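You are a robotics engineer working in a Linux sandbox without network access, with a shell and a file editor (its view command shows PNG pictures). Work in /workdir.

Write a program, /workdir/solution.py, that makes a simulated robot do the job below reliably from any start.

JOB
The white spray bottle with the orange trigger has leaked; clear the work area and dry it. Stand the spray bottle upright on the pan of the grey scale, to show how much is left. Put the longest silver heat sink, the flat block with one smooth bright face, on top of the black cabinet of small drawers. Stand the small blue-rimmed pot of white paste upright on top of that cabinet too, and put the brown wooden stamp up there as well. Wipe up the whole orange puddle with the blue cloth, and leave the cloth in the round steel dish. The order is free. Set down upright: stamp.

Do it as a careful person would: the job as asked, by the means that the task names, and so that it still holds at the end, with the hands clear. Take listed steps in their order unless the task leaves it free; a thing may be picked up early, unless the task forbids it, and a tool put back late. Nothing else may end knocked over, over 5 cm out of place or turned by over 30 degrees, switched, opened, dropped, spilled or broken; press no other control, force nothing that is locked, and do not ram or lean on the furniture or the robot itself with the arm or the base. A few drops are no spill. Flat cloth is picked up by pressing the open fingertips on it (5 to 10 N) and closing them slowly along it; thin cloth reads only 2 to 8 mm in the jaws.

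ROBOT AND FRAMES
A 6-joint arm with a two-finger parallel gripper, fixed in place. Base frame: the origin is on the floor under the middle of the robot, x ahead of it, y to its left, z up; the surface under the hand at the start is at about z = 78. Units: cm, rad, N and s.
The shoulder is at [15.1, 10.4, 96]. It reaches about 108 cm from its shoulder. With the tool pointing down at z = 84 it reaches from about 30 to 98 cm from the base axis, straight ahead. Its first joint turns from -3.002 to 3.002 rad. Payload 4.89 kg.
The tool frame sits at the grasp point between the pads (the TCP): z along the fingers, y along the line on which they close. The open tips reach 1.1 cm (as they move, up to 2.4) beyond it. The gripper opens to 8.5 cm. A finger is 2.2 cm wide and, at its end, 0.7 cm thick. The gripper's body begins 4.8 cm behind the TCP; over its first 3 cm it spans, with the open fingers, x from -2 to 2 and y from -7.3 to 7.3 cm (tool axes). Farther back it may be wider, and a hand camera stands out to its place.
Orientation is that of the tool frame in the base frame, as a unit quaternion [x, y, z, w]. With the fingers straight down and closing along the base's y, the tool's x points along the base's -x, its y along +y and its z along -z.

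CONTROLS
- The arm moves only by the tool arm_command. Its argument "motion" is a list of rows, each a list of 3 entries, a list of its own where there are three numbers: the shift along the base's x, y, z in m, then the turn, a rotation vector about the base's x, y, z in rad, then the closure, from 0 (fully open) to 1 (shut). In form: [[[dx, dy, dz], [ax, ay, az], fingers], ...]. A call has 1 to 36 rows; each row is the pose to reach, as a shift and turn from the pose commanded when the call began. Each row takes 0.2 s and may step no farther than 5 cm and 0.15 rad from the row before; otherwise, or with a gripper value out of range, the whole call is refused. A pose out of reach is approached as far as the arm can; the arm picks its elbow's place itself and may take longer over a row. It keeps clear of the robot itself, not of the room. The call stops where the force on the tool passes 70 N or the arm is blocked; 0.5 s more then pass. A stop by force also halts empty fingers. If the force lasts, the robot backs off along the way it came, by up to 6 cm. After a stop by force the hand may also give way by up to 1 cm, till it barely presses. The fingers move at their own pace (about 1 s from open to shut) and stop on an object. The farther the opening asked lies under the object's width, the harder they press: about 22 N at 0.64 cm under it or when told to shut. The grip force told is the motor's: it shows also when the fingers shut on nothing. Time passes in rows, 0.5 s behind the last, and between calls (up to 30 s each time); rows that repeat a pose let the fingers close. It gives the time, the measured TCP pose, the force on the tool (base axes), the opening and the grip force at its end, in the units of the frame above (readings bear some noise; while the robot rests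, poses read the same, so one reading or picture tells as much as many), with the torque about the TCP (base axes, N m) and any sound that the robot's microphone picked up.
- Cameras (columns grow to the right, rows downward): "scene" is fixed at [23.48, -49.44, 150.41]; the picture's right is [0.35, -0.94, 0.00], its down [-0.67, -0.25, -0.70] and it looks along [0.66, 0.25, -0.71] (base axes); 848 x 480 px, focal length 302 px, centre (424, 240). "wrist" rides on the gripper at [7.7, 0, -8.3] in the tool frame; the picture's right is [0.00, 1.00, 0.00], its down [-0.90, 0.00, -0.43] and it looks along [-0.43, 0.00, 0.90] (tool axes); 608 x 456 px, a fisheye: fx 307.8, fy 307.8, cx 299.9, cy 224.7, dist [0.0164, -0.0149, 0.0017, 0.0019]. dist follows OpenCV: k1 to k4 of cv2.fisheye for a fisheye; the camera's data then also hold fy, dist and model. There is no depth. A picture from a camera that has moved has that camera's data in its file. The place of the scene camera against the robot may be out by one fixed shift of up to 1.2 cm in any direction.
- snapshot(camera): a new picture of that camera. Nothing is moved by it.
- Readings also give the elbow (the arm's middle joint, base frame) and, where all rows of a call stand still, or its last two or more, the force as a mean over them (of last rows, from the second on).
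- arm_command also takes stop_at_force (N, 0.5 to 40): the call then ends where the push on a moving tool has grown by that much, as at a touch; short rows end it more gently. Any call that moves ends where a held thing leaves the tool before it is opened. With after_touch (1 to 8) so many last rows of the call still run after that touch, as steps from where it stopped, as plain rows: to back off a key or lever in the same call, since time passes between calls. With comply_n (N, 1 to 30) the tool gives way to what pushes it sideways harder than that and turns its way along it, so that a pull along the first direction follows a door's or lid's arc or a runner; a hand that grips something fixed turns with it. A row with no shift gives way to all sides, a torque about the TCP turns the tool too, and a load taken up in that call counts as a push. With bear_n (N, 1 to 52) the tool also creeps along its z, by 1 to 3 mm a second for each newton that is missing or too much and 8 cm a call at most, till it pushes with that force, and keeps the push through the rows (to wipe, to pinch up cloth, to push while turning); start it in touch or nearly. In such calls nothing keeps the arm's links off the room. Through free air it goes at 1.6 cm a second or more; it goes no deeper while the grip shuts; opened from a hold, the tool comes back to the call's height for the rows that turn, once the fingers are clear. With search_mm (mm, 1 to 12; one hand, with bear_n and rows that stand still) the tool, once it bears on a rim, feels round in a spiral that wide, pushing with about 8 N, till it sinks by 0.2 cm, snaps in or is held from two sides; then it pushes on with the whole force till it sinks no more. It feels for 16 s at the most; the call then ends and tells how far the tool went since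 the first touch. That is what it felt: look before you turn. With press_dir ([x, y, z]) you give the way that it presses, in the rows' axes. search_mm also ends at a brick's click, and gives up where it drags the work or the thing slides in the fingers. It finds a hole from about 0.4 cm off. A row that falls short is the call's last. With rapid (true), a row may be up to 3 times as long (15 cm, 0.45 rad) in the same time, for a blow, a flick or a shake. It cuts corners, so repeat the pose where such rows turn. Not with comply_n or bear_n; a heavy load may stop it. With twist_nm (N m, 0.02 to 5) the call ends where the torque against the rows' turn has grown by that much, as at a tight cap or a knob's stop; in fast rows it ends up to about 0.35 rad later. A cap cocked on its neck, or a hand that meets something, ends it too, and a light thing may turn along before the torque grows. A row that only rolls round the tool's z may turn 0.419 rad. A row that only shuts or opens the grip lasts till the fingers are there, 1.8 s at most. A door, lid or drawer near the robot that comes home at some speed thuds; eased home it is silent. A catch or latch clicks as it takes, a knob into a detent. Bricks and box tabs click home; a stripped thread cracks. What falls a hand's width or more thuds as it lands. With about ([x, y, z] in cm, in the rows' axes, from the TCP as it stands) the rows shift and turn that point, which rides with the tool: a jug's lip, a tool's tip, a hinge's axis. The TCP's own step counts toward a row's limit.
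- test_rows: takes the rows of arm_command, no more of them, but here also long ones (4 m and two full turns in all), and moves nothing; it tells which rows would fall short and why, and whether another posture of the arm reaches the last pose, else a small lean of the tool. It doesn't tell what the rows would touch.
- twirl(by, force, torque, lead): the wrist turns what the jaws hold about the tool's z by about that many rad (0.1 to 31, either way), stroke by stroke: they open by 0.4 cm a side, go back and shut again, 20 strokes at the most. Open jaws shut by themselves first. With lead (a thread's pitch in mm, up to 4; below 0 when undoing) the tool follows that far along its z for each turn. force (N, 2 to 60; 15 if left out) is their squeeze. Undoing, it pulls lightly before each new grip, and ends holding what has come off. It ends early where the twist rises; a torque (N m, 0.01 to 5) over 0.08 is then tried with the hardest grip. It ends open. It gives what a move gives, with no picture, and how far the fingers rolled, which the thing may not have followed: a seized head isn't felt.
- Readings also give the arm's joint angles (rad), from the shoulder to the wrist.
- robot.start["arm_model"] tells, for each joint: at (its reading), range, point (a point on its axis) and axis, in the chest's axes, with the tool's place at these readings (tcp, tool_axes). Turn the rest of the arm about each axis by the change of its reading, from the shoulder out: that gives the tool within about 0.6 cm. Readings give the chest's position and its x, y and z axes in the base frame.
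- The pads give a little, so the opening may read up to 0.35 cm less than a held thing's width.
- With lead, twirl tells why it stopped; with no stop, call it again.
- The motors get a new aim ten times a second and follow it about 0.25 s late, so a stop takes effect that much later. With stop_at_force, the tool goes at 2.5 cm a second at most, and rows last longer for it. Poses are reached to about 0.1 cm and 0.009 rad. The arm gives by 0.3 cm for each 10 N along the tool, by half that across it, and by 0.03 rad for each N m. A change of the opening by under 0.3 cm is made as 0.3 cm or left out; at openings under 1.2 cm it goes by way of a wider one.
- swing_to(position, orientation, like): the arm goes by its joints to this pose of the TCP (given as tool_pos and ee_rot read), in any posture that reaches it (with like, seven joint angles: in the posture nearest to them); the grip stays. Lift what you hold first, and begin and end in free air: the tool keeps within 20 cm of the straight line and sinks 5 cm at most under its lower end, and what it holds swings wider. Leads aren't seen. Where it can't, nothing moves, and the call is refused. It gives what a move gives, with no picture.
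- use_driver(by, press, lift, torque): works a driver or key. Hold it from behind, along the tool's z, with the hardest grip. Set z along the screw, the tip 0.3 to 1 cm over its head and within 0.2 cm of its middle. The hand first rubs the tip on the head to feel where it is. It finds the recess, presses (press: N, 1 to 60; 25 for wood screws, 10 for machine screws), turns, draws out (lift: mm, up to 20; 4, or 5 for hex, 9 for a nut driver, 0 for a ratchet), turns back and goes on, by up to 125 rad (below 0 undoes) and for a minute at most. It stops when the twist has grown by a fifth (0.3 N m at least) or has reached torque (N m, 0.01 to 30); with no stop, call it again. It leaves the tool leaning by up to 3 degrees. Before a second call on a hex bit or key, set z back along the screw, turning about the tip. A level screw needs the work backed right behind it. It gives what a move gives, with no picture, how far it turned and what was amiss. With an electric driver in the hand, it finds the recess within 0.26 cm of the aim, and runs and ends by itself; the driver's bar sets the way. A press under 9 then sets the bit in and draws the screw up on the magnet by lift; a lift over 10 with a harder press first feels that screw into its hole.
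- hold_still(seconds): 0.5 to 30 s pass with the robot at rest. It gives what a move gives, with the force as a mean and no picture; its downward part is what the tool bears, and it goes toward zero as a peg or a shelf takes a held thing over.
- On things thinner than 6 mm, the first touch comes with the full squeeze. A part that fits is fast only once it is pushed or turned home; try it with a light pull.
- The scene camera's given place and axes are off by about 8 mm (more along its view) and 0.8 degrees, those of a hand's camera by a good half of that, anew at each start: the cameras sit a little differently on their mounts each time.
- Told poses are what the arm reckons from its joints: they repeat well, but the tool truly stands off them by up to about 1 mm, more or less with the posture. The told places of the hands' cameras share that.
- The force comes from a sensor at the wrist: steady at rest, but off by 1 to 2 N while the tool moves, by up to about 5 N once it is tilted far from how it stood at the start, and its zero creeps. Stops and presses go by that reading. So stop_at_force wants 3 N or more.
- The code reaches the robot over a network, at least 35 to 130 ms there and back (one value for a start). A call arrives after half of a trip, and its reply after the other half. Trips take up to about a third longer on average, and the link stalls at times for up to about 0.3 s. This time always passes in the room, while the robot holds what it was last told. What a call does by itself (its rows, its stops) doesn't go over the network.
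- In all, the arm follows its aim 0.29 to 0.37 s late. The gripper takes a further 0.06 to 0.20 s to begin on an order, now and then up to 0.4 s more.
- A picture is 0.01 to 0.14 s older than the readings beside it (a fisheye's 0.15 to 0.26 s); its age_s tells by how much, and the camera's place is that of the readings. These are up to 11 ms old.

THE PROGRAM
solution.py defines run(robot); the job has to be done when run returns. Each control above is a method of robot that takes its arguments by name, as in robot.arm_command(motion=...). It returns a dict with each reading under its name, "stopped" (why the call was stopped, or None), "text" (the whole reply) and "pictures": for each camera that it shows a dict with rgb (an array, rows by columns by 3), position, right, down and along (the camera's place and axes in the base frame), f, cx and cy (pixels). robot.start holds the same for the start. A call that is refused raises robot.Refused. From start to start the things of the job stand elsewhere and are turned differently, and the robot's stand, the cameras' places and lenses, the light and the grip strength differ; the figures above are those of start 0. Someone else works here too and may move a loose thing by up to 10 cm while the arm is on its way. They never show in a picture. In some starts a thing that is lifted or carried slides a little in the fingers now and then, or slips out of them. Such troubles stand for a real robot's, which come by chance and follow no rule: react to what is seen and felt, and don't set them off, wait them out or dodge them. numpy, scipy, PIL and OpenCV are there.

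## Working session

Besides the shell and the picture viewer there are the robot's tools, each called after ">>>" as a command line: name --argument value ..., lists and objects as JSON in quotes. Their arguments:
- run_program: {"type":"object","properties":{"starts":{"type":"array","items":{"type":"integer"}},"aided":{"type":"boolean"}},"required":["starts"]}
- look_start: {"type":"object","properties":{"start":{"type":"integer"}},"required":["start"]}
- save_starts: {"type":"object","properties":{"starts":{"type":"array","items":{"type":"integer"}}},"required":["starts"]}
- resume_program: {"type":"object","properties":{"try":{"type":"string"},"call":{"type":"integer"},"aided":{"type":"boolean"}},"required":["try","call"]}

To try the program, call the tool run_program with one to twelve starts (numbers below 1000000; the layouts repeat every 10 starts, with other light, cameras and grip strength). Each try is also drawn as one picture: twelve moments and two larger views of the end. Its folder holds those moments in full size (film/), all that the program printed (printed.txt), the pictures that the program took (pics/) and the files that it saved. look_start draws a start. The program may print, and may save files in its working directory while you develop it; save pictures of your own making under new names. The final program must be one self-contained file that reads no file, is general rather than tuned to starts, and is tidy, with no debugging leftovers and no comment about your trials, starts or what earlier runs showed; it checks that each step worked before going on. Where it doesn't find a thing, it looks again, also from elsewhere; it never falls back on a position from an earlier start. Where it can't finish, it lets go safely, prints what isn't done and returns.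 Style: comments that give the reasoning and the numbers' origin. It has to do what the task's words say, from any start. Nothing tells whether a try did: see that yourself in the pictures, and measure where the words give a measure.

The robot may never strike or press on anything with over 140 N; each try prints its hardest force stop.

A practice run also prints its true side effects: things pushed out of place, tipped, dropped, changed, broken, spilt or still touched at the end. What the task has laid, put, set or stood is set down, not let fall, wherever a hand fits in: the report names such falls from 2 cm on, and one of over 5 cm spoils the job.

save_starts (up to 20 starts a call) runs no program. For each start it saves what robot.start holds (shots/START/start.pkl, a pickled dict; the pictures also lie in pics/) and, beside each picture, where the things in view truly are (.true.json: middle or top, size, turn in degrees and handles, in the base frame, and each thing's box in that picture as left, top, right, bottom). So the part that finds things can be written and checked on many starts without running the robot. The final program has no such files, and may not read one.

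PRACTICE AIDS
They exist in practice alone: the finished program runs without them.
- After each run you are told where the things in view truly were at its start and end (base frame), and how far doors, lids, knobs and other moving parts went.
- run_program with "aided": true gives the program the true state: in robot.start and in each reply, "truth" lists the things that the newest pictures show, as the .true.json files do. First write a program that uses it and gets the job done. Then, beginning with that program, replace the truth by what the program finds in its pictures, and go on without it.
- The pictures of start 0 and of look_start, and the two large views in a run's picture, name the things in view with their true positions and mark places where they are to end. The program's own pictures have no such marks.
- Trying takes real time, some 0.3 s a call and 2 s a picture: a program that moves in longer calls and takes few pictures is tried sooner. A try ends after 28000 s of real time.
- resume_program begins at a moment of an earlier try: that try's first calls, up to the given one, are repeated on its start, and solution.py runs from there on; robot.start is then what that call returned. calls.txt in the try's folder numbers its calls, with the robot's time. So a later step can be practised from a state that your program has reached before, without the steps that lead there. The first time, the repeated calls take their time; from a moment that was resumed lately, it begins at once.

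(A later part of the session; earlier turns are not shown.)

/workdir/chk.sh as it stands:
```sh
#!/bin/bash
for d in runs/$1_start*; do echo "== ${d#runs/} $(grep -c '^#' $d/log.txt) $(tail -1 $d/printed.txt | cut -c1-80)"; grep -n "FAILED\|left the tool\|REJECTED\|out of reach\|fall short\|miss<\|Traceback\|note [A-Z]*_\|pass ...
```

>>> run_program --starts '[132,133,134,135,136,137,138,139,140,141]'

```text
start 132: the program ran to its end; ended at 572 s after 272 calls; force stops 0; side effects: none; picture: runs/027_start132/film.png
truly, at the start (base frame, cm): bench cleaner bottle middle [31.4, -16.7, 89.2], turned -46.0 degrees; parts scale pan top [61.8, -36.0, 79.8], turned -90.0 degrees; long heat sink middle [48.4, -17.3, 79.4], turned 163.0 degrees; small parts cabinet top top [84.0, 2.0, 108.0], turned -90.0 degrees; thermal paste pot middle [65.0, 20.6, 79.7], turned -136.0 degrees; rubber stamp middle [63.5, 34.5, 81.3], turned -90.0 degrees; microfibre cloth middle [38.1, 34.9, 78.3], its own corners [[21.6, 51.9, 78.3], [21.3, 19.5, 78.4], [53.6, 18.7, 78.3], [53.8, 51.0, 78.5]], 100% lying open; steel dish middle [31.6, -39.0, 80.5], turned -86.0 degrees; bench cleaner bottle trigger middle [29.3, -14.5, 96.0], turned to -0.0 degrees (shut 0.0, open 20.0)
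truly, at the end (base frame, cm): bench cleaner bottle middle [60.3, -35.8, 91.0], turned 0.0 degrees; parts scale pan top [61.8, -36.0, 79.8], turned -90.0 degrees; long heat sink middle [83.7, 2.1, 109.4], turned -179.0 degrees; small parts cabinet top top [84.0, 2.0, 108.0], turned -90.0 degrees; thermal paste pot middle [83.2, -11.0, 109.7], turned -136.0 degrees; rubber stamp middle [83.3, 15.1, 111.3], turned -88.0 degrees; microfibre cloth middle [31.3, -39.4, 81.8], its own corners [[31.8, -39.3, 78.6], [33.0, -42.4, 78.6], [33.1, -38.2, 78.7], [32.2, -35.8, 78.7]], 12% lying open; steel dish middle [31.4, -39.8, 80.5], turned -88.0 degrees; top third small parts cabinet drawer middle [83.5, -2.9, 102.8], slid to 0.0 (shut 0.0, open 12.5); top second small parts cabinet drawer middle [83.5, 6.8, 102.8], slid to 0.0 (shut 0.0, open 12.5); top right small parts cabinet drawer middle [83.5, -12.6, 102.8], slid to 0.0 (shut 0.0, open 12.5); top left small parts cabinet drawer middle [83.5, 16.5, 102.8], slid to 0.0 (shut 0.0, open 12.5); second third small parts cabinet drawer middle [83.5, -2.9, 95.5], slid to 0.0 (shut 0.0, open 12.5); second second small parts cabinet drawer middle [83.5, 6.8, 95.5], slid to 0.0 (shut 0.0, open 12.5); second right small parts cabinet drawer middle [83.5, -12.6, 95.5], slid to 0.0 (shut 0.0, open 12.5); small heat sink middle [61.0, -3.5, 80.9], turned -98.0 degrees
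truly, parts that move: bench cleaner bottle trigger turns from 0 (shut) to 20 (open) degrees: -0 at the start, -0 to -0 on the way, -0 at the end; desk fan vanes turns from 0 (shut) to 180 (open) degrees: 0 at the start, 0 to 0 on the way, 0 at the end; top left small parts cabinet drawer slides from 0 (shut) to 125 (open) mm: 0 at the start, 0 to 0 on the way, 0 at the end; top second small parts cabinet drawer slides from 0 (shut) to 125 (open) mm: 0 at the start, 0 to 0 on the way, 0 at the end; second left small parts cabinet drawer slides from 0 (shut) to 125 (open) mm: 0 at the start, 0 to 0 on the way, 0 at the end; second second small parts cabinet drawer slides from 0 (shut) to 125 (open) mm: 0 at the start, 0 to 0 on the way, 0 at the end; third left small parts cabinet drawer slides from 0 (shut) to 125 (open) mm: 0 at the start, 0 to 0 on the way, 0 at the end; top third small parts cabinet drawer slides from 0 (shut) to 125 (open) mm: 0 at the start, 0 to 0 on the way, 0 at the end
The job is done.

start 133: the program ran to its end; ended at 836 s after 435 calls; force stops 0; side effects: none; picture: runs/027_start133/film.png
truly, at the start (base frame, cm): bench cleaner bottle middle [42.8, -23.4, 89.2], turned 37.0 degrees; parts scale pan top [71.8, -41.0, 79.8], turned -90.0 degrees; long heat sink middle [41.0, -9.5, 79.4], turned 102.0 degrees; small parts cabinet top top [94.0, -3.0, 108.0], turned -90.0 degrees; thermal paste pot middle [82.5, 9.4, 79.7], turned -92.0 degrees; rubber stamp middle [73.5, 29.5, 81.3], turned -90.0 degrees; microfibre cloth middle [48.1, 29.9, 78.3], its own corners [[31.6, 46.8, 78.3], [31.3, 14.5, 78.4], [63.6, 13.7, 78.3], [63.8, 45.9, 78.5]], 100% lying open; steel dish middle [42.5, -46.9, 80.5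], turned -170.0 degrees
truly, at the end (base frame, cm): bench cleaner bottle middle [70.3, -41.1, 91.0], turned -1.0 degrees; parts scale pan top [71.8, -41.0, 79.8], turned -90.0 degrees; long heat sink middle [93.7, -3.2, 109.4], turned -180.0 degrees; small parts cabinet top top [94.0, -3.0, 108.0], turned -90.0 degrees; thermal paste pot middle [93.2, -16.2, 109.7], turned -92.0 degrees; rubber stamp middle [93.3, 9.8, 111.3], turned -91.0 degrees; microfibre cloth middle [38.3, -46.2, 81.9], its own corners [[34.8, -47.2, 78.6], [39.0, -49.0, 78.7], [38.0, -43.8, 79.5], [38.0, -41.4, 79.3]], 14% lying open; steel dish middle [38.0, -46.2, 80.5], turned 176.0 degrees; top second small parts cabinet drawer middle [93.5, 1.8, 102.8], slid to 0.0 (shut 0.0, open 12.5); top third small parts cabinet drawer middle [93.5, -7.9, 102.8], slid to 0.0 (shut 0.0, open 12.5); top left small parts cabinet drawer middle [93.5, 11.5, 102.8], slid to 0.0 (shut 0.0, open 12.5)
truly, parts that move: bench cleaner bottle trigger turns from 0 (shut) to 20 (open) degrees: -0 at the start, -0 to -0 on the way, -0 at the end; desk fan vanes turns from 0 (shut) to 180 (open) degrees: 0 at the start, 0 to 0 on the way, 0 at the end; top left small parts cabinet drawer slides from 0 (shut) to 125 (open) mm: 0 at the start, 0 to 0 on the way, 0 at the end; second left small parts cabinet drawer slides from 0 (shut) to 125 (open) mm: 0 at the start, 0 to 0 on the way, 0 at the end; top second small parts cabinet drawer slides from 0 (shut) to 125 (open) mm: 0 at the start, 0 to 0 on the way, 0 at the end; top third small parts cabinet drawer slides from 0 (shut) to 125 (open) mm: 0 at the start, 0 to 0 on the way, 0 at the end; top right small parts cabinet drawer slides from 0 (shut) to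 125 (open) mm: 0 at the start, 0 to 0 on the way, 0 at the end; second second small parts cabinet drawer slides from 0 (shut) to 125 (open) mm: 0 at the start, 0 to 0 on the way, 0 at the end
The job is done.

start 134: the program ran to its end; ended at 605 s after 303 calls; force stops 0; side effects: none; picture: runs/027_start134/film.png
truly, at the start (base frame, cm): bench cleaner bottle middle [45.9, -17.8, 89.2], turned 80.0 degrees; parts scale pan top [71.8, -36.0, 79.8], turned -90.0 degrees; long heat sink middle [37.0, -13.2, 79.4], turned -97.0 degrees; small parts cabinet top top [94.0, 2.0, 108.0], turned -90.0 degrees; thermal paste pot middle [76.5, 16.9, 79.7], turned -55.0 degrees; rubber stamp middle [73.5, 34.5, 81.3], turned -90.0 degrees; microfibre cloth middle [48.1, 34.9, 78.3], its own corners [[31.6, 51.8, 78.3], [31.3, 19.5, 78.4], [63.6, 18.7, 78.3], [63.8, 50.9, 78.5]], 100% lying open; steel dish middle [45.0, -33.7, 80.5], turned -116.0 degrees
truly, at the end (base frame, cm): bench cleaner bottle middle [70.3, -36.2, 91.0], turned 0.0 degrees; parts scale pan top [71.8, -36.0, 79.8], turned -90.0 degrees; long heat sink middle [93.7, 1.9, 109.4], turned 180.0 degrees; thermal paste pot middle [93.2, -11.0, 109.7], turned -52.0 degrees; rubber stamp middle [93.4, 14.9, 111.3], turned -108.0 degrees; microfibre cloth middle [44.3, -34.0, 82.0], its own corners [[40.6, -34.2, 78.7], [43.9, -35.1, 78.6], [49.6, -34.4, 80.0], [46.8, -34.4, 78.7]], 13% lying open; steel dish middle [44.7, -33.8, 80.5], turned -116.0 degrees; top third small parts cabinet drawer middle [93.5, -2.9, 102.8], slid to 0.0 (shut 0.0, open 12.5); top second small parts cabinet drawer middle [93.5, 6.8, 102.8], slid to 0.0 (shut 0.0, open 12.5)
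truly, parts that move: bench cleaner bottle trigger turns from 0 (shut) to 20 (open) degrees: -0 at the start, -0 to -0 on the way, -0 at the end; desk fan vanes turns from 0 (shut) to 180 (open) degrees: 0 at the start, 0 to 0 on the way, 0 at the end; top left small parts cabinet drawer slides from 0 (shut) to 125 (open) mm: 0 at the start, 0 to 0 on the way, 0 at the end; top second small parts cabinet drawer slides from 0 (shut) to 125 (open) mm: 0 at the start, 0 to 0 on the way, 0 at the end; second left small parts cabinet drawer slides from 0 (shut) to 125 (open) mm: 0 at the start, 0 to 0 on the way, 0 at the end; top third small parts cabinet drawer slides from 0 (shut) to 125 (open) mm: 0 at the start, 0 to 0 on the way, 0 at the end; top right small parts cabinet drawer slides from 0 (shut) to 125 (open) mm: 0 at the start, 0 to 0 on the way, 0 at the end; second third small parts cabinet drawer slides from 0 (shut) to 125 (open) mm: 0 at the start, 0 to 0 on the way, 0 at the end
The job is done.

start 135: the program ran to its end; ended at 819 s after 472 calls; force stops 0; side effects: none; picture: runs/027_start135/film.png
truly, at the start (base frame, cm): bench cleaner bottle middle [40.9, -24.2, 89.2], turned -3.0 degrees; parts scale pan top [71.8, -41.0, 79.8], turned -90.0 degrees; long heat sink middle [59.9, -19.3, 79.4], turned -94.0 degrees; small parts cabinet top top [94.0, -3.0, 108.0], turned -90.0 degrees; thermal paste pot middle [72.9, 20.3, 79.7], turned 104.0 degrees; rubber stamp middle [73.5, 29.5, 81.3], turned -90.0 degrees; microfibre cloth middle [48.1, 29.9, 78.3], its own corners [[31.6, 46.8, 78.3], [31.3, 14.5, 78.4], [63.6, 13.7, 78.3], [63.8, 45.9, 78.5]], 100% lying open; steel dish middle [48.0, -44.4, 80.5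], turned -24.0 degrees; bench cleaner bottle trigger middle [37.9, -24.0, 96.0], turned to -0.0 degrees (shut 0.0, open 20.0)
truly, at the end (base frame, cm): bench cleaner bottle middle [70.6, -41.0, 91.0], turned 0.0 degrees; parts scale pan top [71.8, -41.0, 79.8], turned -90.0 degrees; long heat sink middle [93.7, -3.3, 109.4], turned -179.0 degrees; small parts cabinet top top [94.0, -3.0, 108.0], turned -90.0 degrees; thermal paste pot middle [93.3, -16.2, 109.7], turned 60.0 degrees; rubber stamp middle [93.0, 9.7, 111.3], turned 146.0 degrees; microfibre cloth middle [48.2, -43.9, 81.6], its own corners [[44.2, -43.2, 78.6], [49.4, -46.8, 78.6], [43.6, -43.6, 79.9], [45.6, -40.3, 78.6]], 11% lying open; steel dish middle [48.1, -44.1, 80.5], turned -23.0 degrees; top second small parts cabinet drawer middle [93.5, 1.8, 102.8], slid to 0.0 (shut 0.0, open 12.5); top third small parts cabinet drawer middle [93.5, -7.9, 102.8], slid to 0.0 (shut 0.0, open 12.5); top left small parts cabinet drawer middle [93.5, 11.5, 102.8], slid to 0.0 (shut 0.0, open 12.5)
truly, parts that move: bench cleaner bottle trigger turns from 0 (shut) to 20 (open) degrees: -0 at the start, -0 to -0 on the way, -0 at the end; desk fan vanes turns from 0 (shut) to 180 (open) degrees: 0 at the start, -0.8 to 2.9 on the way, 2.9 at the end; top left small parts cabinet drawer slides from 0 (shut) to 125 (open) mm: 0 at the start, 0 to 0 on the way, 0 at the end; second left small parts cabinet drawer slides from 0 (shut) to 125 (open) mm: 0 at the start, 0 to 0 on the way, 0 at the end; top second small parts cabinet drawer slides from 0 (shut) to 125 (open) mm: 0 at the start, 0 to 0 on the way, 0 at the end; top third small parts cabinet drawer slides from 0 (shut) to 125 (open) mm: 0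 at the start, 0 to 0 on the way, 0 at the end; top right small parts cabinet drawer slides from 0 (shut) to 125 (open) mm: 0 at the start, 0 to 0 on the way, 0 at the end; second second small parts cabinet drawer slides from 0 (shut) to 125 (open) mm: 0 at the start, 0 to 0 on the way, 0 at the end
The job is done.

start 136: the program ran to its end; ended at 464 s after 240 calls; force stops 0; side effects: none; picture: runs/027_start136/film.png
truly, at the start (base frame, cm): bench cleaner bottle middle [42.4, -14.2, 89.2], turned -107.0 degrees; parts scale pan top [71.8, -36.0, 79.8], turned -90.0 degrees; long heat sink middle [61.3, -4.3, 79.4], turned -86.0 degrees; small parts cabinet top top [94.0, 2.0, 108.0], turned -90.0 degrees; thermal paste pot middle [80.1, 7.1, 79.7], turned -19.0 degrees; rubber stamp middle [73.5, 34.5, 81.3], turned -90.0 degrees; microfibre cloth middle [48.1, 34.9, 78.3], its own corners [[31.6, 51.9, 78.3], [31.3, 19.5, 78.4], [63.6, 18.7, 78.3], [63.8, 51.0, 78.5]], 100% lying open; steel dish middle [42.2, -42.3, 80.5], turned 118.0 degrees; bench cleaner bottle trigger middle [43.3, -11.3, 96.0], turned to -0.0 degrees (shut 0.0, open 20.0)
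truly, at the end (base frame, cm): bench cleaner bottle middle [72.8, -36.1, 91.0], turned -180.0 degrees; parts scale pan top [71.8, -36.0, 79.8], turned -90.0 degrees; long heat sink middle [93.6, 1.9, 109.4], turned 0.0 degrees; small parts cabinet top top [94.0, 2.0, 108.0], turned -90.0 degrees; thermal paste pot middle [93.3, -11.1, 109.7], turned -19.0 degrees; rubber stamp middle [93.2, 14.9, 111.3], turned -107.0 degrees; microfibre cloth middle [41.6, -41.4, 82.0], its own corners [[41.7, -40.4, 78.6], [43.6, -45.8, 79.7], [40.9, -43.4, 78.6], [41.1, -39.2, 78.6]], 13% lying open; steel dish middle [41.9, -41.6, 80.5], turned 115.0 degrees; top third small parts cabinet drawer middle [93.5, -2.9, 102.8], slid to 0.0 (shut 0.0, open 12.5); top second small parts cabinet drawer middle [93.5, 6.8, 102.8], slid to 0.0 (shut 0.0, open 12.5)
truly, parts that move: bench cleaner bottle trigger turns from 0 (shut) to 20 (open) degrees: -0 at the start, -0 to -0 on the way, -0 at the end; desk fan vanes turns from 0 (shut) to 180 (open) degrees: 0 at the start, 0 to 0 on the way, 0 at the end; top left small parts cabinet drawer slides from 0 (shut) to 125 (open) mm: 0 at the start, 0 to 0 on the way, 0 at the end; top second small parts cabinet drawer slides from 0 (shut) to 125 (open) mm: 0 at the start, 0 to 0 on the way, 0 at the end; second left small parts cabinet drawer slides from 0 (shut) to 125 (open) mm: 0 at the start, 0 to 0 on the way, 0 at the end; top third small parts cabinet drawer slides from 0 (shut) to 125 (open) mm: 0 at the start, 0 to 0 on the way, 0 at the end; top right small parts cabinet drawer slides from 0 (shut) to 125 (open) mm: 0 at the start, 0 to 0 on the way, 0 at the end; second third small parts cabinet drawer slides from 0 (shut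) to 125 (open) mm: 0 at the start, 0 to 0 on the way, 0 at the end
The job is done.

start 137: the program ran to its end; ended at 515 s after 259 calls; force stops 0; side effects: none; picture: runs/027_start137/film.png
truly, at the start (base frame, cm): bench cleaner bottle middle [31.2, -19.6, 89.2], turned 58.0 degrees; parts scale pan top [61.8, -36.0, 79.8], turned -90.0 degrees; long heat sink middle [43.6, -22.1, 79.4], turned 168.0 degrees; small parts cabinet top top [84.0, 2.0, 108.0], turned -90.0 degrees; thermal paste pot middle [39.1, 14.4, 79.7], turned 7.0 degrees; rubber stamp middle [63.5, 34.5, 81.3], turned -90.0 degrees; microfibre cloth middle [38.1, 34.9, 78.3], its own corners [[21.6, 51.9, 78.3], [21.3, 19.5, 78.4], [53.6, 18.7, 78.3], [53.8, 51.0, 78.5]], 100% lying open; steel dish middle [33.7, -42.1, 80.5], turned -154.0 degrees
truly, at the end (base frame, cm): bench cleaner bottle middle [60.5, -36.1, 91.0], turned 0.0 degrees; parts scale pan top [61.8, -36.0, 79.8], turned -90.0 degrees; long heat sink middle [83.7, 2.0, 109.4], turned 180.0 degrees; small parts cabinet top top [84.0, 2.0, 108.0], turned -90.0 degrees; thermal paste pot middle [83.3, -11.0, 109.7], turned 22.0 degrees; rubber stamp middle [83.2, 14.9, 111.3], turned -90.0 degrees; microfibre cloth middle [33.3, -42.2, 81.7], its own corners [[31.3, -39.0, 78.7], [32.0, -42.6, 78.6], [35.5, -44.5, 78.7], [34.6, -39.6, 79.0]], 12% lying open; steel dish middle [33.7, -42.1, 80.5], turned -153.0 degrees; top third small parts cabinet drawer middle [83.5, -2.9, 102.8], slid to 0.0 (shut 0.0, open 12.5); top second small parts cabinet drawer middle [83.5, 6.8, 102.8], slid to 0.0 (shut 0.0, open 12.5); top right small parts cabinet drawer middle [83.5, -12.6, 102.8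], slid to 0.0 (shut 0.0, open 12.5); top left small parts cabinet drawer middle [83.5, 16.5, 102.8], slid to 0.0 (shut 0.0, open 12.5); second third small parts cabinet drawer middle [83.5, -2.9, 95.5], slid to 0.0 (shut 0.0, open 12.5); second second small parts cabinet drawer middle [83.5, 6.8, 95.5], slid to 0.0 (shut 0.0, open 12.5); second right small parts cabinet drawer middle [83.5, -12.6, 95.5], slid to 0.0 (shut 0.0, open 12.5); small heat sink middle [61.0, -3.5, 80.9], turned -98.0 degrees
truly, parts that move: bench cleaner bottle trigger turns from 0 (shut) to 20 (open) degrees: -0 at the start, -0 to -0 on the way, -0 at the end; desk fan vanes turns from 0 (shut) to 180 (open) degrees: 0 at the start, 0 to 0 on the way, 0 at the end; top left small parts cabinet drawer slides from 0 (shut) to 125 (open) mm: 0 at the start, 0 to 0 on the way, 0 at the end; top second small parts cabinet drawer slides from 0 (shut) to 125 (open) mm: 0 at the start, 0 to 0 on the way, 0 at the end; second left small parts cabinet drawer slides from 0 (shut) to 125 (open) mm: 0 at the start, 0 to 0 on the way, 0 at the end; second second small parts cabinet drawer slides from 0 (shut) to 125 (open) mm: 0 at the start, 0 to 0 on the way, 0 at the end; third left small parts cabinet drawer slides from 0 (shut) to 125 (open) mm: 0 at the start, 0 to 0 on the way, 0 at the end; top third small parts cabinet drawer slides from 0 (shut) to 125 (open) mm: 0 at the start, 0 to 0 on the way, 0 at the end
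The job is done.

start 138: the program ran to its end; ended at 467 s after 240 calls; force stops 0; side effects: none; picture: runs/027_start138/film.png
truly, at the start (base frame, cm): bench cleaner bottle middle [33.8, -23.0, 89.2], turned 120.0 degrees; parts scale pan top [66.8, -31.0, 79.8], turned -90.0 degrees; long heat sink middle [56.1, -17.6, 79.4], turned -8.0 degrees; small parts cabinet top top [89.0, 7.0, 108.0], turned -90.0 degrees; thermal paste pot middle [74.4, 3.7, 79.7], turned 13.0 degrees; rubber stamp middle [68.5, 39.5, 81.3], turned -90.0 degrees; microfibre cloth middle [43.1, 39.9, 78.3], its own corners [[26.6, 56.8, 78.3], [26.3, 24.5, 78.4], [58.6, 23.7, 78.3], [58.8, 56.0, 78.5]], 100% lying open; steel dish middle [37.9, -39.2, 80.5], turned -163.0 degrees
truly, at the end (base frame, cm): bench cleaner bottle middle [67.4, -31.1, 91.0], turned -180.0 degrees; parts scale pan top [66.8, -31.0, 79.8], turned -90.0 degrees; long heat sink middle [88.5, 7.0, 109.4], turned 0.0 degrees; small parts cabinet top top [89.0, 7.0, 108.0], turned -90.0 degrees; thermal paste pot middle [88.2, -6.0, 109.7], turned 28.0 degrees; rubber stamp middle [88.1, 20.0, 111.3], turned -118.0 degrees; microfibre cloth middle [37.6, -39.2, 81.9], its own corners [[36.1, -42.2, 78.7], [37.9, -42.7, 78.7], [36.8, -40.6, 78.8], [38.2, -34.4, 79.1]], 13% lying open; steel dish middle [37.9, -39.2, 80.5], turned -162.0 degrees; top third small parts cabinet drawer middle [88.5, 2.1, 102.8], slid to 0.0 (shut 0.0, open 12.5); top right small parts cabinet drawer middle [88.5, -7.6, 102.8], slid to 0.0 (shut 0.0, open 12.5); top second small parts cabinet drawer middle [88.5, 11.8, 102.8], slid to 0.0 (shut 0.0, open 12.5); bench cleaner bottle trigger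 middle [70.5, -31.1, 97.8], turned to -0.0 degrees (shut 0.0, open 20.0); second third small parts cabinet drawer middle [88.5, 2.1, 95.5], slid to 0.0 (shut 0.0, open 12.5); small heat sink middle [66.0, 1.5, 80.9], turned -98.0 degrees; second right small parts cabinet drawer middle [88.5, -7.6, 95.5], slid to 0.0 (shut 0.0, open 12.5); small heat sink middle [67.5, -5.0, 80.9], turned -84.0 degrees
truly, parts that move: bench cleaner bottle trigger turns from 0 (shut) to 20 (open) degrees: -0 at the start, -0 to -0 on the way, -0 at the end; top left small parts cabinet drawer slides from 0 (shut) to 125 (open) mm: 0 at the start, 0 to 0 on the way, 0 at the end; desk fan vanes turns from 0 (shut) to 180 (open) degrees: 0 at the start, 0 to 0 on the way, 0 at the end; top second small parts cabinet drawer slides from 0 (shut) to 125 (open) mm: 0 at the start, 0 to 0 on the way, 0 at the end; second left small parts cabinet drawer slides from 0 (shut) to 125 (open) mm: 0 at the start, 0 to 0 on the way, 0 at the end; second second small parts cabinet drawer slides from 0 (shut) to 125 (open) mm: 0 at the start, 0 to 0 on the way, 0 at the end; top third small parts cabinet drawer slides from 0 (shut) to 125 (open) mm: 0 at the start, 0 to 0 on the way, 0 at the end; third left small parts cabinet drawer slides from 0 (shut) to 125 (open) mm: 0 at the start, 0 to 0 on the way, 0 at the end
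The job is done.

start 139: the program ran to its end; ended at 874 s after 461 calls; force stops 0; side effects: none; picture: runs/027_start139/film.png
truly, at the start (base frame, cm): bench cleaner bottle middle [45.7, -16.0, 89.2], turned -21.0 degrees; parts scale pan top [71.8, -36.0, 79.8], turned -90.0 degrees; long heat sink middle [60.4, -15.0, 79.4], turned 34.0 degrees; small parts cabinet top top [94.0, 2.0, 108.0], turned -90.0 degrees; thermal paste pot middle [78.4, 8.1, 79.7], turned -148.0 degrees; rubber stamp middle [73.5, 34.5, 81.3], turned -90.0 degrees; microfibre cloth middle [48.1, 34.9, 78.3], its own corners [[31.6, 51.8, 78.3], [31.3, 19.5, 78.4], [63.6, 18.7, 78.3], [63.8, 50.9, 78.5]], 100% lying open; steel dish middle [45.8, -43.5, 80.5], turned 123.0 degrees
truly, at the end (base frame, cm): bench cleaner bottle middle [70.3, -36.1, 91.0], turned 0.0 degrees; parts scale pan top [71.8, -36.0, 79.8], turned -90.0 degrees; long heat sink middle [93.6, 2.1, 109.4], turned 0.0 degrees; small parts cabinet top top [94.0, 2.0, 108.0], turned -90.0 degrees; thermal paste pot middle [93.2, -10.9, 109.7], turned -154.0 degrees; rubber stamp middle [93.1, 15.1, 111.3], turned -107.0 degrees; microfibre cloth middle [72.5, 33.0, 82.1], its own corners [[70.8, 31.6, 79.1], [71.5, 28.4, 79.4], [73.1, 33.5, 79.5], [77.2, 29.7, 78.3]], 17% lying open; steel dish middle [72.6, 29.7, 80.9], turned 127.0 degrees; top third small parts cabinet drawer middle [93.5, -2.9, 102.8], slid to 0.0 (shut 0.0, open 12.5); top second small parts cabinet drawer middle [93.5, 6.8, 102.8], slid to 0.0 (shut 0.0, open 12.5)
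truly, parts that move: bench cleaner bottle trigger turns from 0 (shut) to 20 (open) degrees: -0 at the start, -0 to -0 on the way, -0 at the end; desk fan vanes turns from 0 (shut) to 180 (open) degrees: 0 at the start, 0 to 0 on the way, 0 at the end; top left small parts cabinet drawer slides from 0 (shut) to 125 (open) mm: 0 at the start, 0 to 0 on the way, 0 at the end; top second small parts cabinet drawer slides from 0 (shut) to 125 (open) mm: 0 at the start, 0 to 0 on the way, 0 at the end; second left small parts cabinet drawer slides from 0 (shut) to 125 (open) mm: 0 at the start, 0 to 0 on the way, 0 at the end; top third small parts cabinet drawer slides from 0 (shut) to 125 (open) mm: 0 at the start, 0 to 0 on the way, 0 at the end; top right small parts cabinet drawer slides from 0 (shut) to 125 (open) mm: 0 at the start, 0 to 0 on the way, 0 at the end; second third small parts cabinet drawer slides from 0 (shut) to 125 (open) mm: 0 at the start, 0 to 0 on the way, 0 at the end
Not done: the puddle wiped up and the cloth in the dish (the arm has fallen short of a pose)

start 140: the program ran to its end; ended at 465 s after 240 calls; force stops 0; side effects: none; picture: runs/027_start140/film.png
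truly, at the start (base frame, cm): bench cleaner bottle middle [48.5, -5.0, 89.2], turned 47.0 degrees; parts scale pan top [71.8, -31.0, 79.8], turned -90.0 degrees; long heat sink middle [61.3, -5.5, 79.4], turned -5.0 degrees; small parts cabinet top top [94.0, 7.0, 108.0], turned -90.0 degrees; thermal paste pot middle [67.6, 14.6, 79.7], turned 129.0 degrees; rubber stamp middle [73.5, 39.5, 81.3], turned -90.0 degrees; microfibre cloth middle [48.1, 39.9, 78.3], its own corners [[31.6, 56.8, 78.3], [31.3, 24.5, 78.4], [63.6, 23.7, 78.3], [63.8, 55.9, 78.5]], 100% lying open; steel dish middle [40.9, -34.4, 80.5], turned -131.0 degrees
truly, at the end (base frame, cm): bench cleaner bottle middle [70.6, -30.8, 91.0], turned 0.0 degrees; parts scale pan top [71.8, -31.0, 79.8], turned -90.0 degrees; long heat sink middle [93.8, 6.9, 109.4], turned 0.0 degrees; small parts cabinet top top [94.0, 7.0, 108.0], turned -90.0 degrees; thermal paste pot middle [93.4, -6.1, 109.7], turned 129.0 degrees; rubber stamp middle [93.2, 19.9, 111.3], turned -133.0 degrees; microfibre cloth middle [40.7, -34.3, 82.0], its own corners [[38.0, -36.2, 78.6], [38.0, -38.1, 78.9], [42.7, -34.8, 78.7], [41.2, -34.9, 78.7]], 12% lying open; steel dish middle [40.9, -34.4, 80.5], turned -131.0 degrees; bench cleaner bottle trigger middle [67.5, -30.8, 97.8], turned to -0.0 degrees (shut 0.0, open 20.0); top third small parts cabinet drawer middle [93.5, 2.1, 102.8], slid to 0.0 (shut 0.0, open 12.5); top right small parts cabinet drawer middle [93.5, -7.6, 102.8], slid to 0.0 (shut 0.0, open 12.5); small heat sink middle [71.0, 1.5, 80.9], turned -98.0 degrees
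truly, parts that move: bench cleaner bottle trigger turns from 0 (shut) to 20 (open) degrees: -0 at the start, -0 to -0 on the way, -0 at the end; desk fan vanes turns from 0 (shut) to 180 (open) degrees: 0 at the start, 0 to 0 on the way, 0 at the end; top left small parts cabinet drawer slides from 0 (shut) to 125 (open) mm: 0 at the start, 0 to 0 on the way, 0 at the end; top second small parts cabinet drawer slides from 0 (shut) to 125 (open) mm: 0 at the start, 0 to 0 on the way, 0 at the end; second left small parts cabinet drawer slides from 0 (shut) to 125 (open) mm: 0 at the start, 0 to 0 on the way, 0 at the end; second second small parts cabinet drawer slides from 0 (shut) to 125 (open) mm: 0 at the start, 0 to 0 on the way, 0 at the end; top third small parts cabinet drawer slides from 0 (shut) to 125 (open) mm: 0 at the start, 0 to 0 on the way, 0 at the end; top right small parts cabinet drawer slides from 0 (shut) to 125 (open) mm: 0 at the start, 0 to 0 on the way, 0 at the end
The job is done.

start 141: the program ran to its end; ended at 509 s after 259 calls; force stops 0; side effects: none; picture: runs/027_start141/film.png
truly, at the start (base frame, cm): bench cleaner bottle middle [41.5, -11.3, 89.2], turned -65.0 degrees; parts scale pan top [71.8, -36.0, 79.8], turned -90.0 degrees; long heat sink middle [53.5, -12.8, 79.4], turned 131.0 degrees; small parts cabinet top top [94.0, 2.0, 108.0], turned -90.0 degrees; thermal paste pot middle [82.4, 18.0, 79.7], turned -169.0 degrees; rubber stamp middle [73.5, 34.5, 81.3], turned -90.0 degrees; microfibre cloth middle [48.1, 34.9, 78.3], its own corners [[31.6, 51.8, 78.3], [31.3, 19.5, 78.4], [63.6, 18.7, 78.3], [63.8, 50.9, 78.5]], 100% lying open; steel dish middle [39.6, -42.0, 80.5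], turned 101.0 degrees; bench cleaner bottle trigger middle [40.2, -8.6, 96.0], turned to -0.0 degrees (shut 0.0, open 20.0)
truly, at the end (base frame, cm): bench cleaner bottle middle [70.2, -36.1, 91.0], turned 0.0 degrees; parts scale pan top [71.8, -36.0, 79.8], turned -90.0 degrees; long heat sink middle [93.7, 1.9, 109.4], turned 180.0 degrees; small parts cabinet top top [94.0, 2.0, 108.0], turned -90.0 degrees; thermal paste pot middle [93.3, -11.1, 109.7], turned -169.0 degrees; rubber stamp middle [93.3, 14.9, 111.3], turned -108.0 degrees; microfibre cloth middle [38.8, -41.4, 81.9], its own corners [[35.9, -38.4, 78.7], [37.2, -45.5, 79.2], [39.9, -38.9, 79.3], [38.5, -37.3, 83.9]], 12% lying open; steel dish middle [39.2, -41.1, 80.5], turned 104.0 degrees; top third small parts cabinet drawer middle [93.5, -2.9, 102.8], slid to 0.0 (shut 0.0, open 12.5); top second small parts cabinet drawer middle [93.5, 6.8, 102.8], slid to 0.0 (shut 0.0, open 12.5)
truly, parts that move: bench cleaner bottle trigger turns from 0 (shut) to 20 (open) degrees: -0 at the start, -0 to -0 on the way, -0 at the end; desk fan vanes turns from 0 (shut) to 180 (open) degrees: 0 at the start, 0 to 0 on the way, 0 at the end; top left small parts cabinet drawer slides from 0 (shut) to 125 (open) mm: 0 at the start, 0 to 0 on the way, 0 at the end; top second small parts cabinet drawer slides from 0 (shut) to 125 (open) mm: 0 at the start, 0 to 0 on the way, 0 at the end; second left small parts cabinet drawer slides from 0 (shut) to 125 (open) mm: 0 at the start, 0 to 0 on the way, 0 at the end; top third small parts cabinet drawer slides from 0 (shut) to 125 (open) mm: 0 at the start, 0 to 0 on the way, 0 at the end; top right small parts cabinet drawer slides from 0 (shut) to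 125 (open) mm: 0 at the start, 0 to 0 on the way, 0 at the end; second third small parts cabinet drawer slides from 0 (shut) to 125 (open) mm: 0 at the start, 0 to 0 on the way, 0 at the end
The job is done.
```

```bash
cd /workdir && ./chk.sh 027; sed -n '/find_cloth/,$p' runs/027_start139/log.txt | grep -v "set_gap\|look_at<find \|look_at<find$" | cut -c1-135 | head -190
```

```text
== 027_start132 213 The job is done.
239:#231 499s tamp<tidy [30.9, -39.3, 92.2] Fz -0.1 gap 4.59 STOP stopped in row 6: the held thing left the tool; the commanded po
== 027_start133 327 The job is done.
49:#51 91s travel<deliver [60.5, -20.9, 109.2] Fz 0.4 gap 0.0 STOP stopped in row 8: the held thing left the tool; the commanded p
69:  note BOTTLE_RIGHT [51.4, -37.3, 78.0] -96 0.7
74:  note BOTTLE_RIGHT [51.0, -37.5, 78.0] -94 0.75
79:  note BOTTLE_RIGHT [51.0, -37.5, 78.0] -94 0.75
80:#92 test would fall short: row 11, 12, 13, 14 (row 11: the arm would meet the robot's body; short by 0.5 cm and 0.017 rad; no c
85:  note BOTTLE_RIGHT [51.2, -37.5, 78.0] -93 0.78
89:  note BOTTLE_RIGHT [51.1, -37.9, 78.0] -93 0.76
92:#102 179s pick<bring_up [51.3, -37.0, 85.4] Fz -0.3 gap 5.73 STOP stopped in row 6: the held thing left the tool; the commanded
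112:  note BOTTLE_RIGHT [50.8, -38.3, 78.0] -93 0.72
117:  note BOTTLE_RIGHT [50.7, -38.5, 78.0] -93 0.76
122:  note BOTTLE_RIGHT [50.7, -38.6, 78.0] -93 0.75
123:#143 test would fall short: row 13, 14 (row 13: the arm would meet the robot's body; short by 7.9 cm and 0.0 rad; no clear pos
128:  note BOTTLE_RIGHT [50.9, -38.5, 78.0] -93 0.78
132:  note BOTTLE_RIGHT [50.9, -39.1, 78.0] -93 0.77
135:#153 267s pick<bring_up [51.0, -38.0, 85.4] Fz 0.6 gap 6.12 STOP stopped in row 6: the held thing left the tool; the commanded
155:  note BOTTLE_RIGHT [50.2, -40.1, 78.0] -93 0.71
160:  note BOTTLE_RIGHT [50.2, -40.5, 78.0] -93 0.76
165:  note BOTTLE_RIGHT [50.2, -40.5, 78.0] -93 0.75
166:#194 test would fall short: row 13, 14 (row 13: the arm would meet the robot's body; short by 7.3 cm and 0.0 rad; no clear pos
171:  note BOTTLE_RIGHT [50.3, -40.4, 78.0] -93 0.78
175:  note BOTTLE_RIGHT [50.4, -41.0, 78.0] -93 0.76
== 027_start134 231 The job is done.
78:#77 141s miss<pick<deliver [72.8, 17.2, 88.9] Fz -0.2 gap 8.53   
== 027_start135 345 The job is done.
104:#101 173s travel<deliver [80.4, 12.0, 120.5] Fz -0.3 gap 0.0 STOP stopped in row 14: the held thing left the tool; the command
137:#142 236s miss<pick<deliver [88.0, 25.2, 107.4] Fz -3.8 gap 8.51   
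169:#182 298s miss<pick<deliver [88.0, 25.2, 107.6] Fz -2.8 gap 8.51   
201:#222 363s miss<pick<deliver [88.5, 25.4, 98.1] Fz -1.9 gap 8.51   
226:  FAILED Not done: the stamp onto the cabinet (4 attempts didn't get it there)
227:#256 414s let_go_safely [74.1, 26.0, 126.3] Fz -0.5 gap 8.51   ['out of reach, approached as far as the arm can: row 3 (row 3:
228:#257 415s let_go_safely [74.0, 25.9, 126.4] Fz -0.4 gap 8.51   ['out of reach, approached as far as the arm can: row 1 (row 1:
== 027_start136 183 The job is done.
== 027_start137 200 The job is done.
217:#212 436s tamp<tidy [33.4, -42.2, 90.7] Fz -0.6 gap 4.52 STOP stopped in row 5: the held thing left the tool; the commanded po
== 027_start138 183 The job is done.
== 027_start139 346 Not done: the puddle wiped up and the cloth in the dish (the arm has fallen shor
78:#77 131s travel<deliver [76.1, 8.2, 86.7] Fz 1.4 gap 3.76 STOP stopped in row 1: the held thing left the tool; the commanded po
114:#120 200s miss<pick<deliver [72.4, 8.5, 88.8] Fz 0.4 gap 8.51   
344:  confirm steel dish 0.0 REJECTED
346:  FAILED Not done: the puddle wiped up and the cloth in the dish (it is out of reach)
422:#455 847s travel<stow [73.2, 33.9, 122.8] Fz -1.3 gap 2.29   ['out of reach, approached as far as the arm can: row 19 (row 19:
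423:  FAILED Not done: the puddle wiped up and the cloth in the dish (the arm has fallen short of a pose)
== 027_start140 183 The job is done.
== 027_start141 200 The job is done.
#224 387s travel<look_at<find_cloth [38.9, 25.4, 123.1] Fz 0.1 gap 8.51   
#226 view 60 look_at<find_cloth
#227 390s travel<look_at<find_cloth [38.9, 45.4, 122.9] Fz -0.2 gap 8.51   
#229 view 61 look_at<find_cloth
  cloth [47.4 35.2 78. ] [46.8 34.9] area 904.125 spread 20.1 wet 48.625 None
#230 395s travel<pinch [47.5, 35.3, 90.1] Fz 0.5 gap 8.51   
#231 398s pinch [47.4, 35.2, 84.0] Fz 0.0 gap 8.51   
#232 401s pinch [47.5, 35.2, 79.4] Fz 3.1 gap 8.51 STOP stopped in row 15: the force on the tool changed by as much as was asked; the c
#233 408s grip<pinch [47.5, 35.2, 80.7] Fz 9.0 gap 0.99   
#234 411s pinch [47.4, 35.2, 109.6] Fz -0.9 gap 0.92   
#235 414s travel<fold [39.0, 35.0, 104.0] Fz -0.1 gap 0.92   
#236 419s fold [46.1, 35.0, 85.0] Fz 0.5 gap 0.92   
#238 424s travel<look_at<find_cloth [39.0, 25.0, 122.9] Fz -0.1 gap 8.51   
#240 view 62 look_at<find_cloth
#241 427s travel<look_at<find_cloth [39.0, 45.0, 123.0] Fz -0.4 gap 8.51   
#243 view 63 look_at<find_cloth
  cloth [47.8 34.6 78. ] [48.8 34.8] area 265.3125 spread 11.2 wet 48.625 folded
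#244 432s travel<pinch [47.8, 34.6, 90.0] Fz 0.3 gap 8.51   
#245 436s pinch [47.8, 34.6, 84.0] Fz 0.4 gap 8.51   
#246 438s pinch [47.8, 34.6, 80.5] Fz 3.5 gap 8.51 STOP stopped in row 12: the force on the tool changed by as much as was asked; the c
#247 444s grip<pinch [47.9, 34.5, 81.5] Fz 7.9 gap 2.11   
#248 447s pinch [47.7, 34.7, 109.6] Fz -0.8 gap 2.05   
#249 451s travel<wipe<dry [55.2, 1.9, 94.0] Fz -0.2 gap 2.05   
#250 452s wipe<dry [55.1, 1.9, 86.0] Fz 0.5 gap 2.05   
#251 455s wipe<dry [55.1, 1.9, 82.3] Fz 3.1 gap 2.05 STOP stopped in row 12: the force on the tool changed by as much as was asked; the
#252 463s wipe<dry [52.4, 2.5, 81.6] Fz 7.0 gap 2.05   
#253 465s wipe<dry [51.7, 2.0, 81.6] Fz 6.3 gap 2.05   
#254 468s wipe<dry [51.7, 2.0, 109.8] Fz -0.7 gap 2.05   
#255 470s travel<dry [58.0, -16.2, 110.0] Fz -0.3 gap 2.05   
#257 view 64 dry
#258 475s travel<dry [58.0, 19.9, 110.0] Fz -0.3 gap 2.05   
#260 view 65 dry
  wet 0.0 
#261 482s travel<stow [51.8, -25.0, 110.0] Fz -0.6 gap 2.05   
#263 view 66 stow
  confirm steel dish 0.87 
  note DISH [45.9, -42.9, 78.0] 0 0.87
#264 487s travel<stow [49.9, -42.9, 100.0] Fz 0.3 gap 2.05   
#265 495s stow [44.9, -37.8, 94.4] Fz 0.0 gap 2.05   
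#266 502s stow [44.3, -42.9, 87.0] Fz 0.2 gap 2.05   
#267 504s stow [44.4, -42.9, 83.3] Fz 5.3 gap 2.05 STOP stopped in row 11: the force on the tool changed by as much as was asked; the c
#269 508s stow [44.3, -42.8, 92.2] Fz -0.1 gap 6.05   
#271 513s travel<look_at<find_cloth [36.9, -32.9, 123.0] Fz 0.2 gap 8.51   
#273 view 67 look_at<find_cloth
#274 515s travel<look_at<find_cloth [42.3, -37.0, 123.0] Fz -0.5 gap 8.51   
#276 view 68 look_at<find_cloth
  in_dish rim 0.3 [-0.5 -0.6  0. ] area 159.125 outside 22.25
  tamp 0.0
#278 522s travel<tamp<tidy [45.3, -43.5, 94.1] Fz 0.4 gap 4.51   
#279 528s tamp<tidy [45.4, -43.5, 83.3] Fz 8.2 gap 4.64 STOP stopped in row 26: the force on the tool changed by as much as was asked; 
#280 530s tamp<tidy [45.4, -43.5, 93.8] Fz -0.5 gap 4.49   
  tamp 0.0
#281 533s travel<tamp<tidy [45.4, -43.5, 93.9] Fz -0.2 gap 4.49   
#282 539s tamp<tidy [45.4, -43.6, 82.6] Fz 6.5 gap 4.55 STOP stopped in row 26: the force on the tool changed by as much as was asked; 
#283 541s tamp<tidy [45.3, -43.5, 93.8] Fz -0.3 gap 4.49   
#285 546s travel<look_at<find_cloth [42.8, -36.0, 122.9] Fz -0.6 gap 8.47   
#287 view 69 look_at<find_cloth<ways_to_tuck
#288 550s travel<look_at<find_cloth [37.5, -31.6, 123.0] Fz -0.4 gap 8.47   
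#290 view 70 look_at<find_cloth<ways_to_tuck
  in_dish rim 0.28 [0.1 0.  0. ] area 157.25 outside 22.125
  flap heading 65
  tuck [(-115, np.float64(0.0)), (65, np.float64(0.0))]
#291 555s travel<tuck<tidy [49.0, -35.6, 92.0] Fz 0.7 gap 8.47   
#292 559s tuck<tidy [49.0, -35.7, 83.0] Fz 0.7 gap 8.47   
#293 561s grip<tuck<tidy [49.0, -35.6, 83.0] Fz 0.2 gap 0.79   
#294 564s tuck<tidy [45.8, -42.6, 89.0] Fz 0.0 gap 0.79   
#295 566s tuck<tidy [45.9, -42.6, 85.7] Fz 2.5 gap 0.79 STOP stopped in row 9: the force on the tool changed by as much as was asked; t
  tamp 0.0
#297 574s travel<tamp<tidy [45.4, -43.4, 94.0] Fz 0.3 gap 4.51   
#298 580s tamp<tidy [45.4, -43.7, 82.5] Fz 4.2 gap 4.69 STOP stopped in row 26: the force on the tool changed by as much as was asked; 
#299 582s tamp<tidy [45.4, -43.5, 93.8] Fz 0.3 gap 4.51   
  tamp 0.0
#300 585s travel<tamp<tidy [45.4, -43.5, 94.0] Fz -0.2 gap 4.51   
#301 592s tamp<tidy [45.4, -43.6, 82.1] Fz 5.4 gap 4.6 STOP stopped in row 26: the force on the tool changed by as much as was asked; t
#302 593s tamp<tidy [45.4, -43.4, 93.8] Fz -0.1 gap 4.51   
#304 598s travel<look_at<find_cloth [43.0, -36.0, 122.9] Fz -0.7 gap 8.51   
#306 view 71 look_at<find_cloth<ways_to_tuck
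#307 602s travel<look_at<find_cloth [38.0, -31.5, 123.1] Fz -0.3 gap 8.51   
#309 view 72 look_at<find_cloth<ways_to_tuck
  in_dish rim 0.03 [0.3 0.  0. ] area 204.0 outside 57.125
  note DISH [44.7, -44.6, 78.0] 0 0.76
  tuck []
  note BOTTLE [71.5, -36.1, 79.8] 358 0.8
  note POT [93.2, -10.7, 108.0] 0 0.86
  note STAMP [93.1, 15.3, 108.0] -16 0.84
  note SINK [93.7, 2.3, 108.0] 0 0.84
#334 646s travel<look_at [43.2, -8.1, 123.0] Fz -0.5 gap 8.51   
#336 view 81 look_at
#337 649s travel<look_at [43.0, 12.2, 123.0] Fz -0.6 gap 8.51   
#339 view 82 look_at
#340 654s travel<look_at<find_cloth [34.8, -35.1, 123.0] Fz -0.2 gap 8.51   
#342 view 83 look_at<find_cloth
#343 658s travel<look_at<find_cloth [41.8, -35.9, 123.0] Fz -0.5 gap 8.51   
#345 view 84 look_at<find_cloth
  in_dish rim 0.03 [0.  0.4 0. ] area 204.0625 outside 45.5
  note DISH [44.8, -44.5, 78.0] 0 0.76
  cloth [ 43.9 -45.3  78. ] [ 44.5 -45.7] area 224.875 spread 10.1 wet 0.0 None
#347 663s travel<pinch [44.8, -44.5, 90.0] Fz 0.1 gap 6.01   
#348 666s pinch [44.8, -44.5, 84.1] Fz 3.0 gap 6.05   
#349 668s pinch [44.8, -44.5, 82.2] Fz 4.1 gap 6.16 STOP stopped in row 8: the force on the tool changed by as much as was asked; the c
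#350 674s grip<pinch [44.8, -44.5, 83.4] Fz 11.2 gap 2.64   
#351 675s pinch [44.7, -44.6, 83.5] Fz 11.2 gap 2.68   
#352 677s pinch [44.9, -44.5, 109.4] Fz -2.0 gap 1.85   
#353 679s travel<stow [44.9, -44.5, 109.4] Fz -1.3 gap 1.85   
#354 681s travel<stow [50.8, -26.5, 110.0] Fz -1.5 gap 1.85   
#356 view 85 stow
  confirm steel dish 0.0 REJECTED
  note DISH [80.2, 44.3, 78.0] 0 0.75
  FAILED Not done: the puddle wiped up and the cloth in the dish (it is out of reach)
#357 691s let_go_safely [50.8, -26.5, 92.0] Fz -1.2 gap 1.85   
#358 694s let_go_safely [50.8, -26.5, 86.0] Fz -0.8 gap 1.85 STOP stopped in row 15: the force on the tool changed by as much as was as
#360 701s let_go_safely [50.8, -26.4, 123.0] Fz -0.4 gap 8.51   
  note BOTTLE [71.5, -35.9, 79.8] 1 0.8
  note POT [93.2, -10.7, 108.0] 0 0.87
  note STAMP [93.2, 15.3, 108.0] -18 0.84
  note SINK [93.7, 2.3, 108.0] 0 0.83
#385 742s travel<look_over [42.0, -31.9, 122.9] Fz 0.3 gap 8.51   
#387 view 94 look_over
#388 746s travel<look_over [42.0, -0.0, 123.0] Fz 0.2 gap 8.51   
#390 view 95 look_over
#391 750s travel<look_over [42.0, 30.0, 123.0] Fz 0.5 gap 8.51   
#393 view 96 look_over
#394 754s travel<look_over [61.9, 28.0, 123.1] Fz -0.1 gap 8.51   
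#396 view 97 look_over
#397 757s travel<look_over [62.0, -0.1, 123.0] Fz -0.2 gap 8.51   
#399 view 98 look_over
#400 761s travel<look_over [62.0, -28.0, 123.1] Fz -0.8 gap 8.51   
#402 view 99 look_over
#403 765s travel<look_over [62.1, -12.1, 125.9] Fz 0.9 gap 8.51   
#405 view 100 look_over
#406 768s travel<look_over [62.0, 12.0, 126.0] Fz 0.9 gap 8.51   
#408 view 101 look_over
#409 774s travel<look_over [60.0, -0.0, 123.0] Fz -0.1 gap 8.51   
#411 view 102 look_over
#412 781s travel<look_at [43.0, -7.9, 123.0] Fz -0.3 gap 8.51   
#414 view 103 look_at
#415 784s travel<look_at [43.0, 12.1, 123.1] Fz -0.4 gap 8.51   
#417 view 104 look_at
#418 789s travel<look_at<find_cloth [35.0, -35.2, 123.0] Fz -0.4 gap 8.51   
#420 view 105 look_at<find_cloth
#421 792s travel<look_at<find_cloth [41.8, -36.0, 123.1] Fz -0.9 gap 8.51   
#423 view 106 look_at<find_cloth
#424 795s travel<find_cloth [42.1, -32.0, 123.0] Fz 0.2 gap 8.51   
#426 view 107 find_cloth
#427 799s travel<find_cloth [42.0, 0.0, 123.0] Fz 0.5 gap 8.51   
#429 view 108 find_cloth
#430 803s travel<find_cloth [42.0, 30.1, 123.0] Fz -0.1 gap 8.51   
#432 view 109 find_cloth
#433 806s travel<find_cloth [62.0, 28.0, 123.0] Fz 0.3 gap 8.51   
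#435 view 110 find_cloth
#436 810s travel<find_cloth [62.0, 0.2, 123.0] Fz 0.0 gap 8.51   
#438 view 111 find_cloth
#439 814s travel<find_cloth [62.0, -28.1, 123.0] Fz 0.0 gap 8.51   
#441 view 112 find_cloth
#442 818s travel<look_at<find_cloth [41.1, -18.7, 123.0] Fz -0.2 gap 8.51   
#444 view 113 look_at<find_cloth
#445 821s travel<look_at<find_cloth [41.8, -36.7, 123.0] Fz -0.2 gap 8.51   
#447 view 114 look_at<find_cloth
  in_dish rim 0.42 [-0.3  0.   0. ] area 162.375 outside 162.375
  cloth [ 50.7 -27.5  78. ] [ 50.9 -27.9] area 179.875 spread 8.4 wet 0.0 None
#448 826s travel<pinch [50.6, -27.5, 90.0] Fz 0.0 gap 8.51   
#449 830s pinch [50.7, -27.5, 84.0] Fz 0.6 gap 8.51   
#450 832s pinch [50.7, -27.6, 81.6] Fz 2.9 gap 8.56 STOP stopped in row 9: the force on the tool changed by as much as was asked; the c
#451 837s grip<pinch [50.8, -27.5, 82.3] Fz 8.5 gap 3.04   
#452 838s pinch [50.7, -27.5, 82.3] Fz 7.9 gap 3.04   
#453 841s pinch [50.6, -27.4, 109.7] Fz -1.0 gap 2.29   
#454 843s travel<stow [50.6, -27.5, 109.6] Fz -1.2 gap 2.29   
#455 847s travel<stow [73.2, 33.9, 122.8] Fz -1.3 gap 2.29   ['out of reach, approached as far as the arm can: row 19 (row 19: joint 3 
  FAILED Not done: the puddle wiped up and the cloth in the dish (the arm has fallen short of a pose)
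#456 855s let_go_safely [73.1, 33.8, 104.9] Fz -0.9 gap 2.29   
#457 863s let_go_safely [73.1, 33.9, 87.0] Fz -1.2 gap 2.29   
#458 865s let_go_safely [73.2, 33.9, 85.4] Fz -0.5 gap 2.29 STOP stopped in row 5: the force on the tool changed by as much as was aske
#460 872s let_go_safely [72.3, 32.2, 123.0] Fz -0.3 gap 8.51   
#461 874s travel [55.0, -0.0, 123.0] Fz 0.1 gap 8.51   
```

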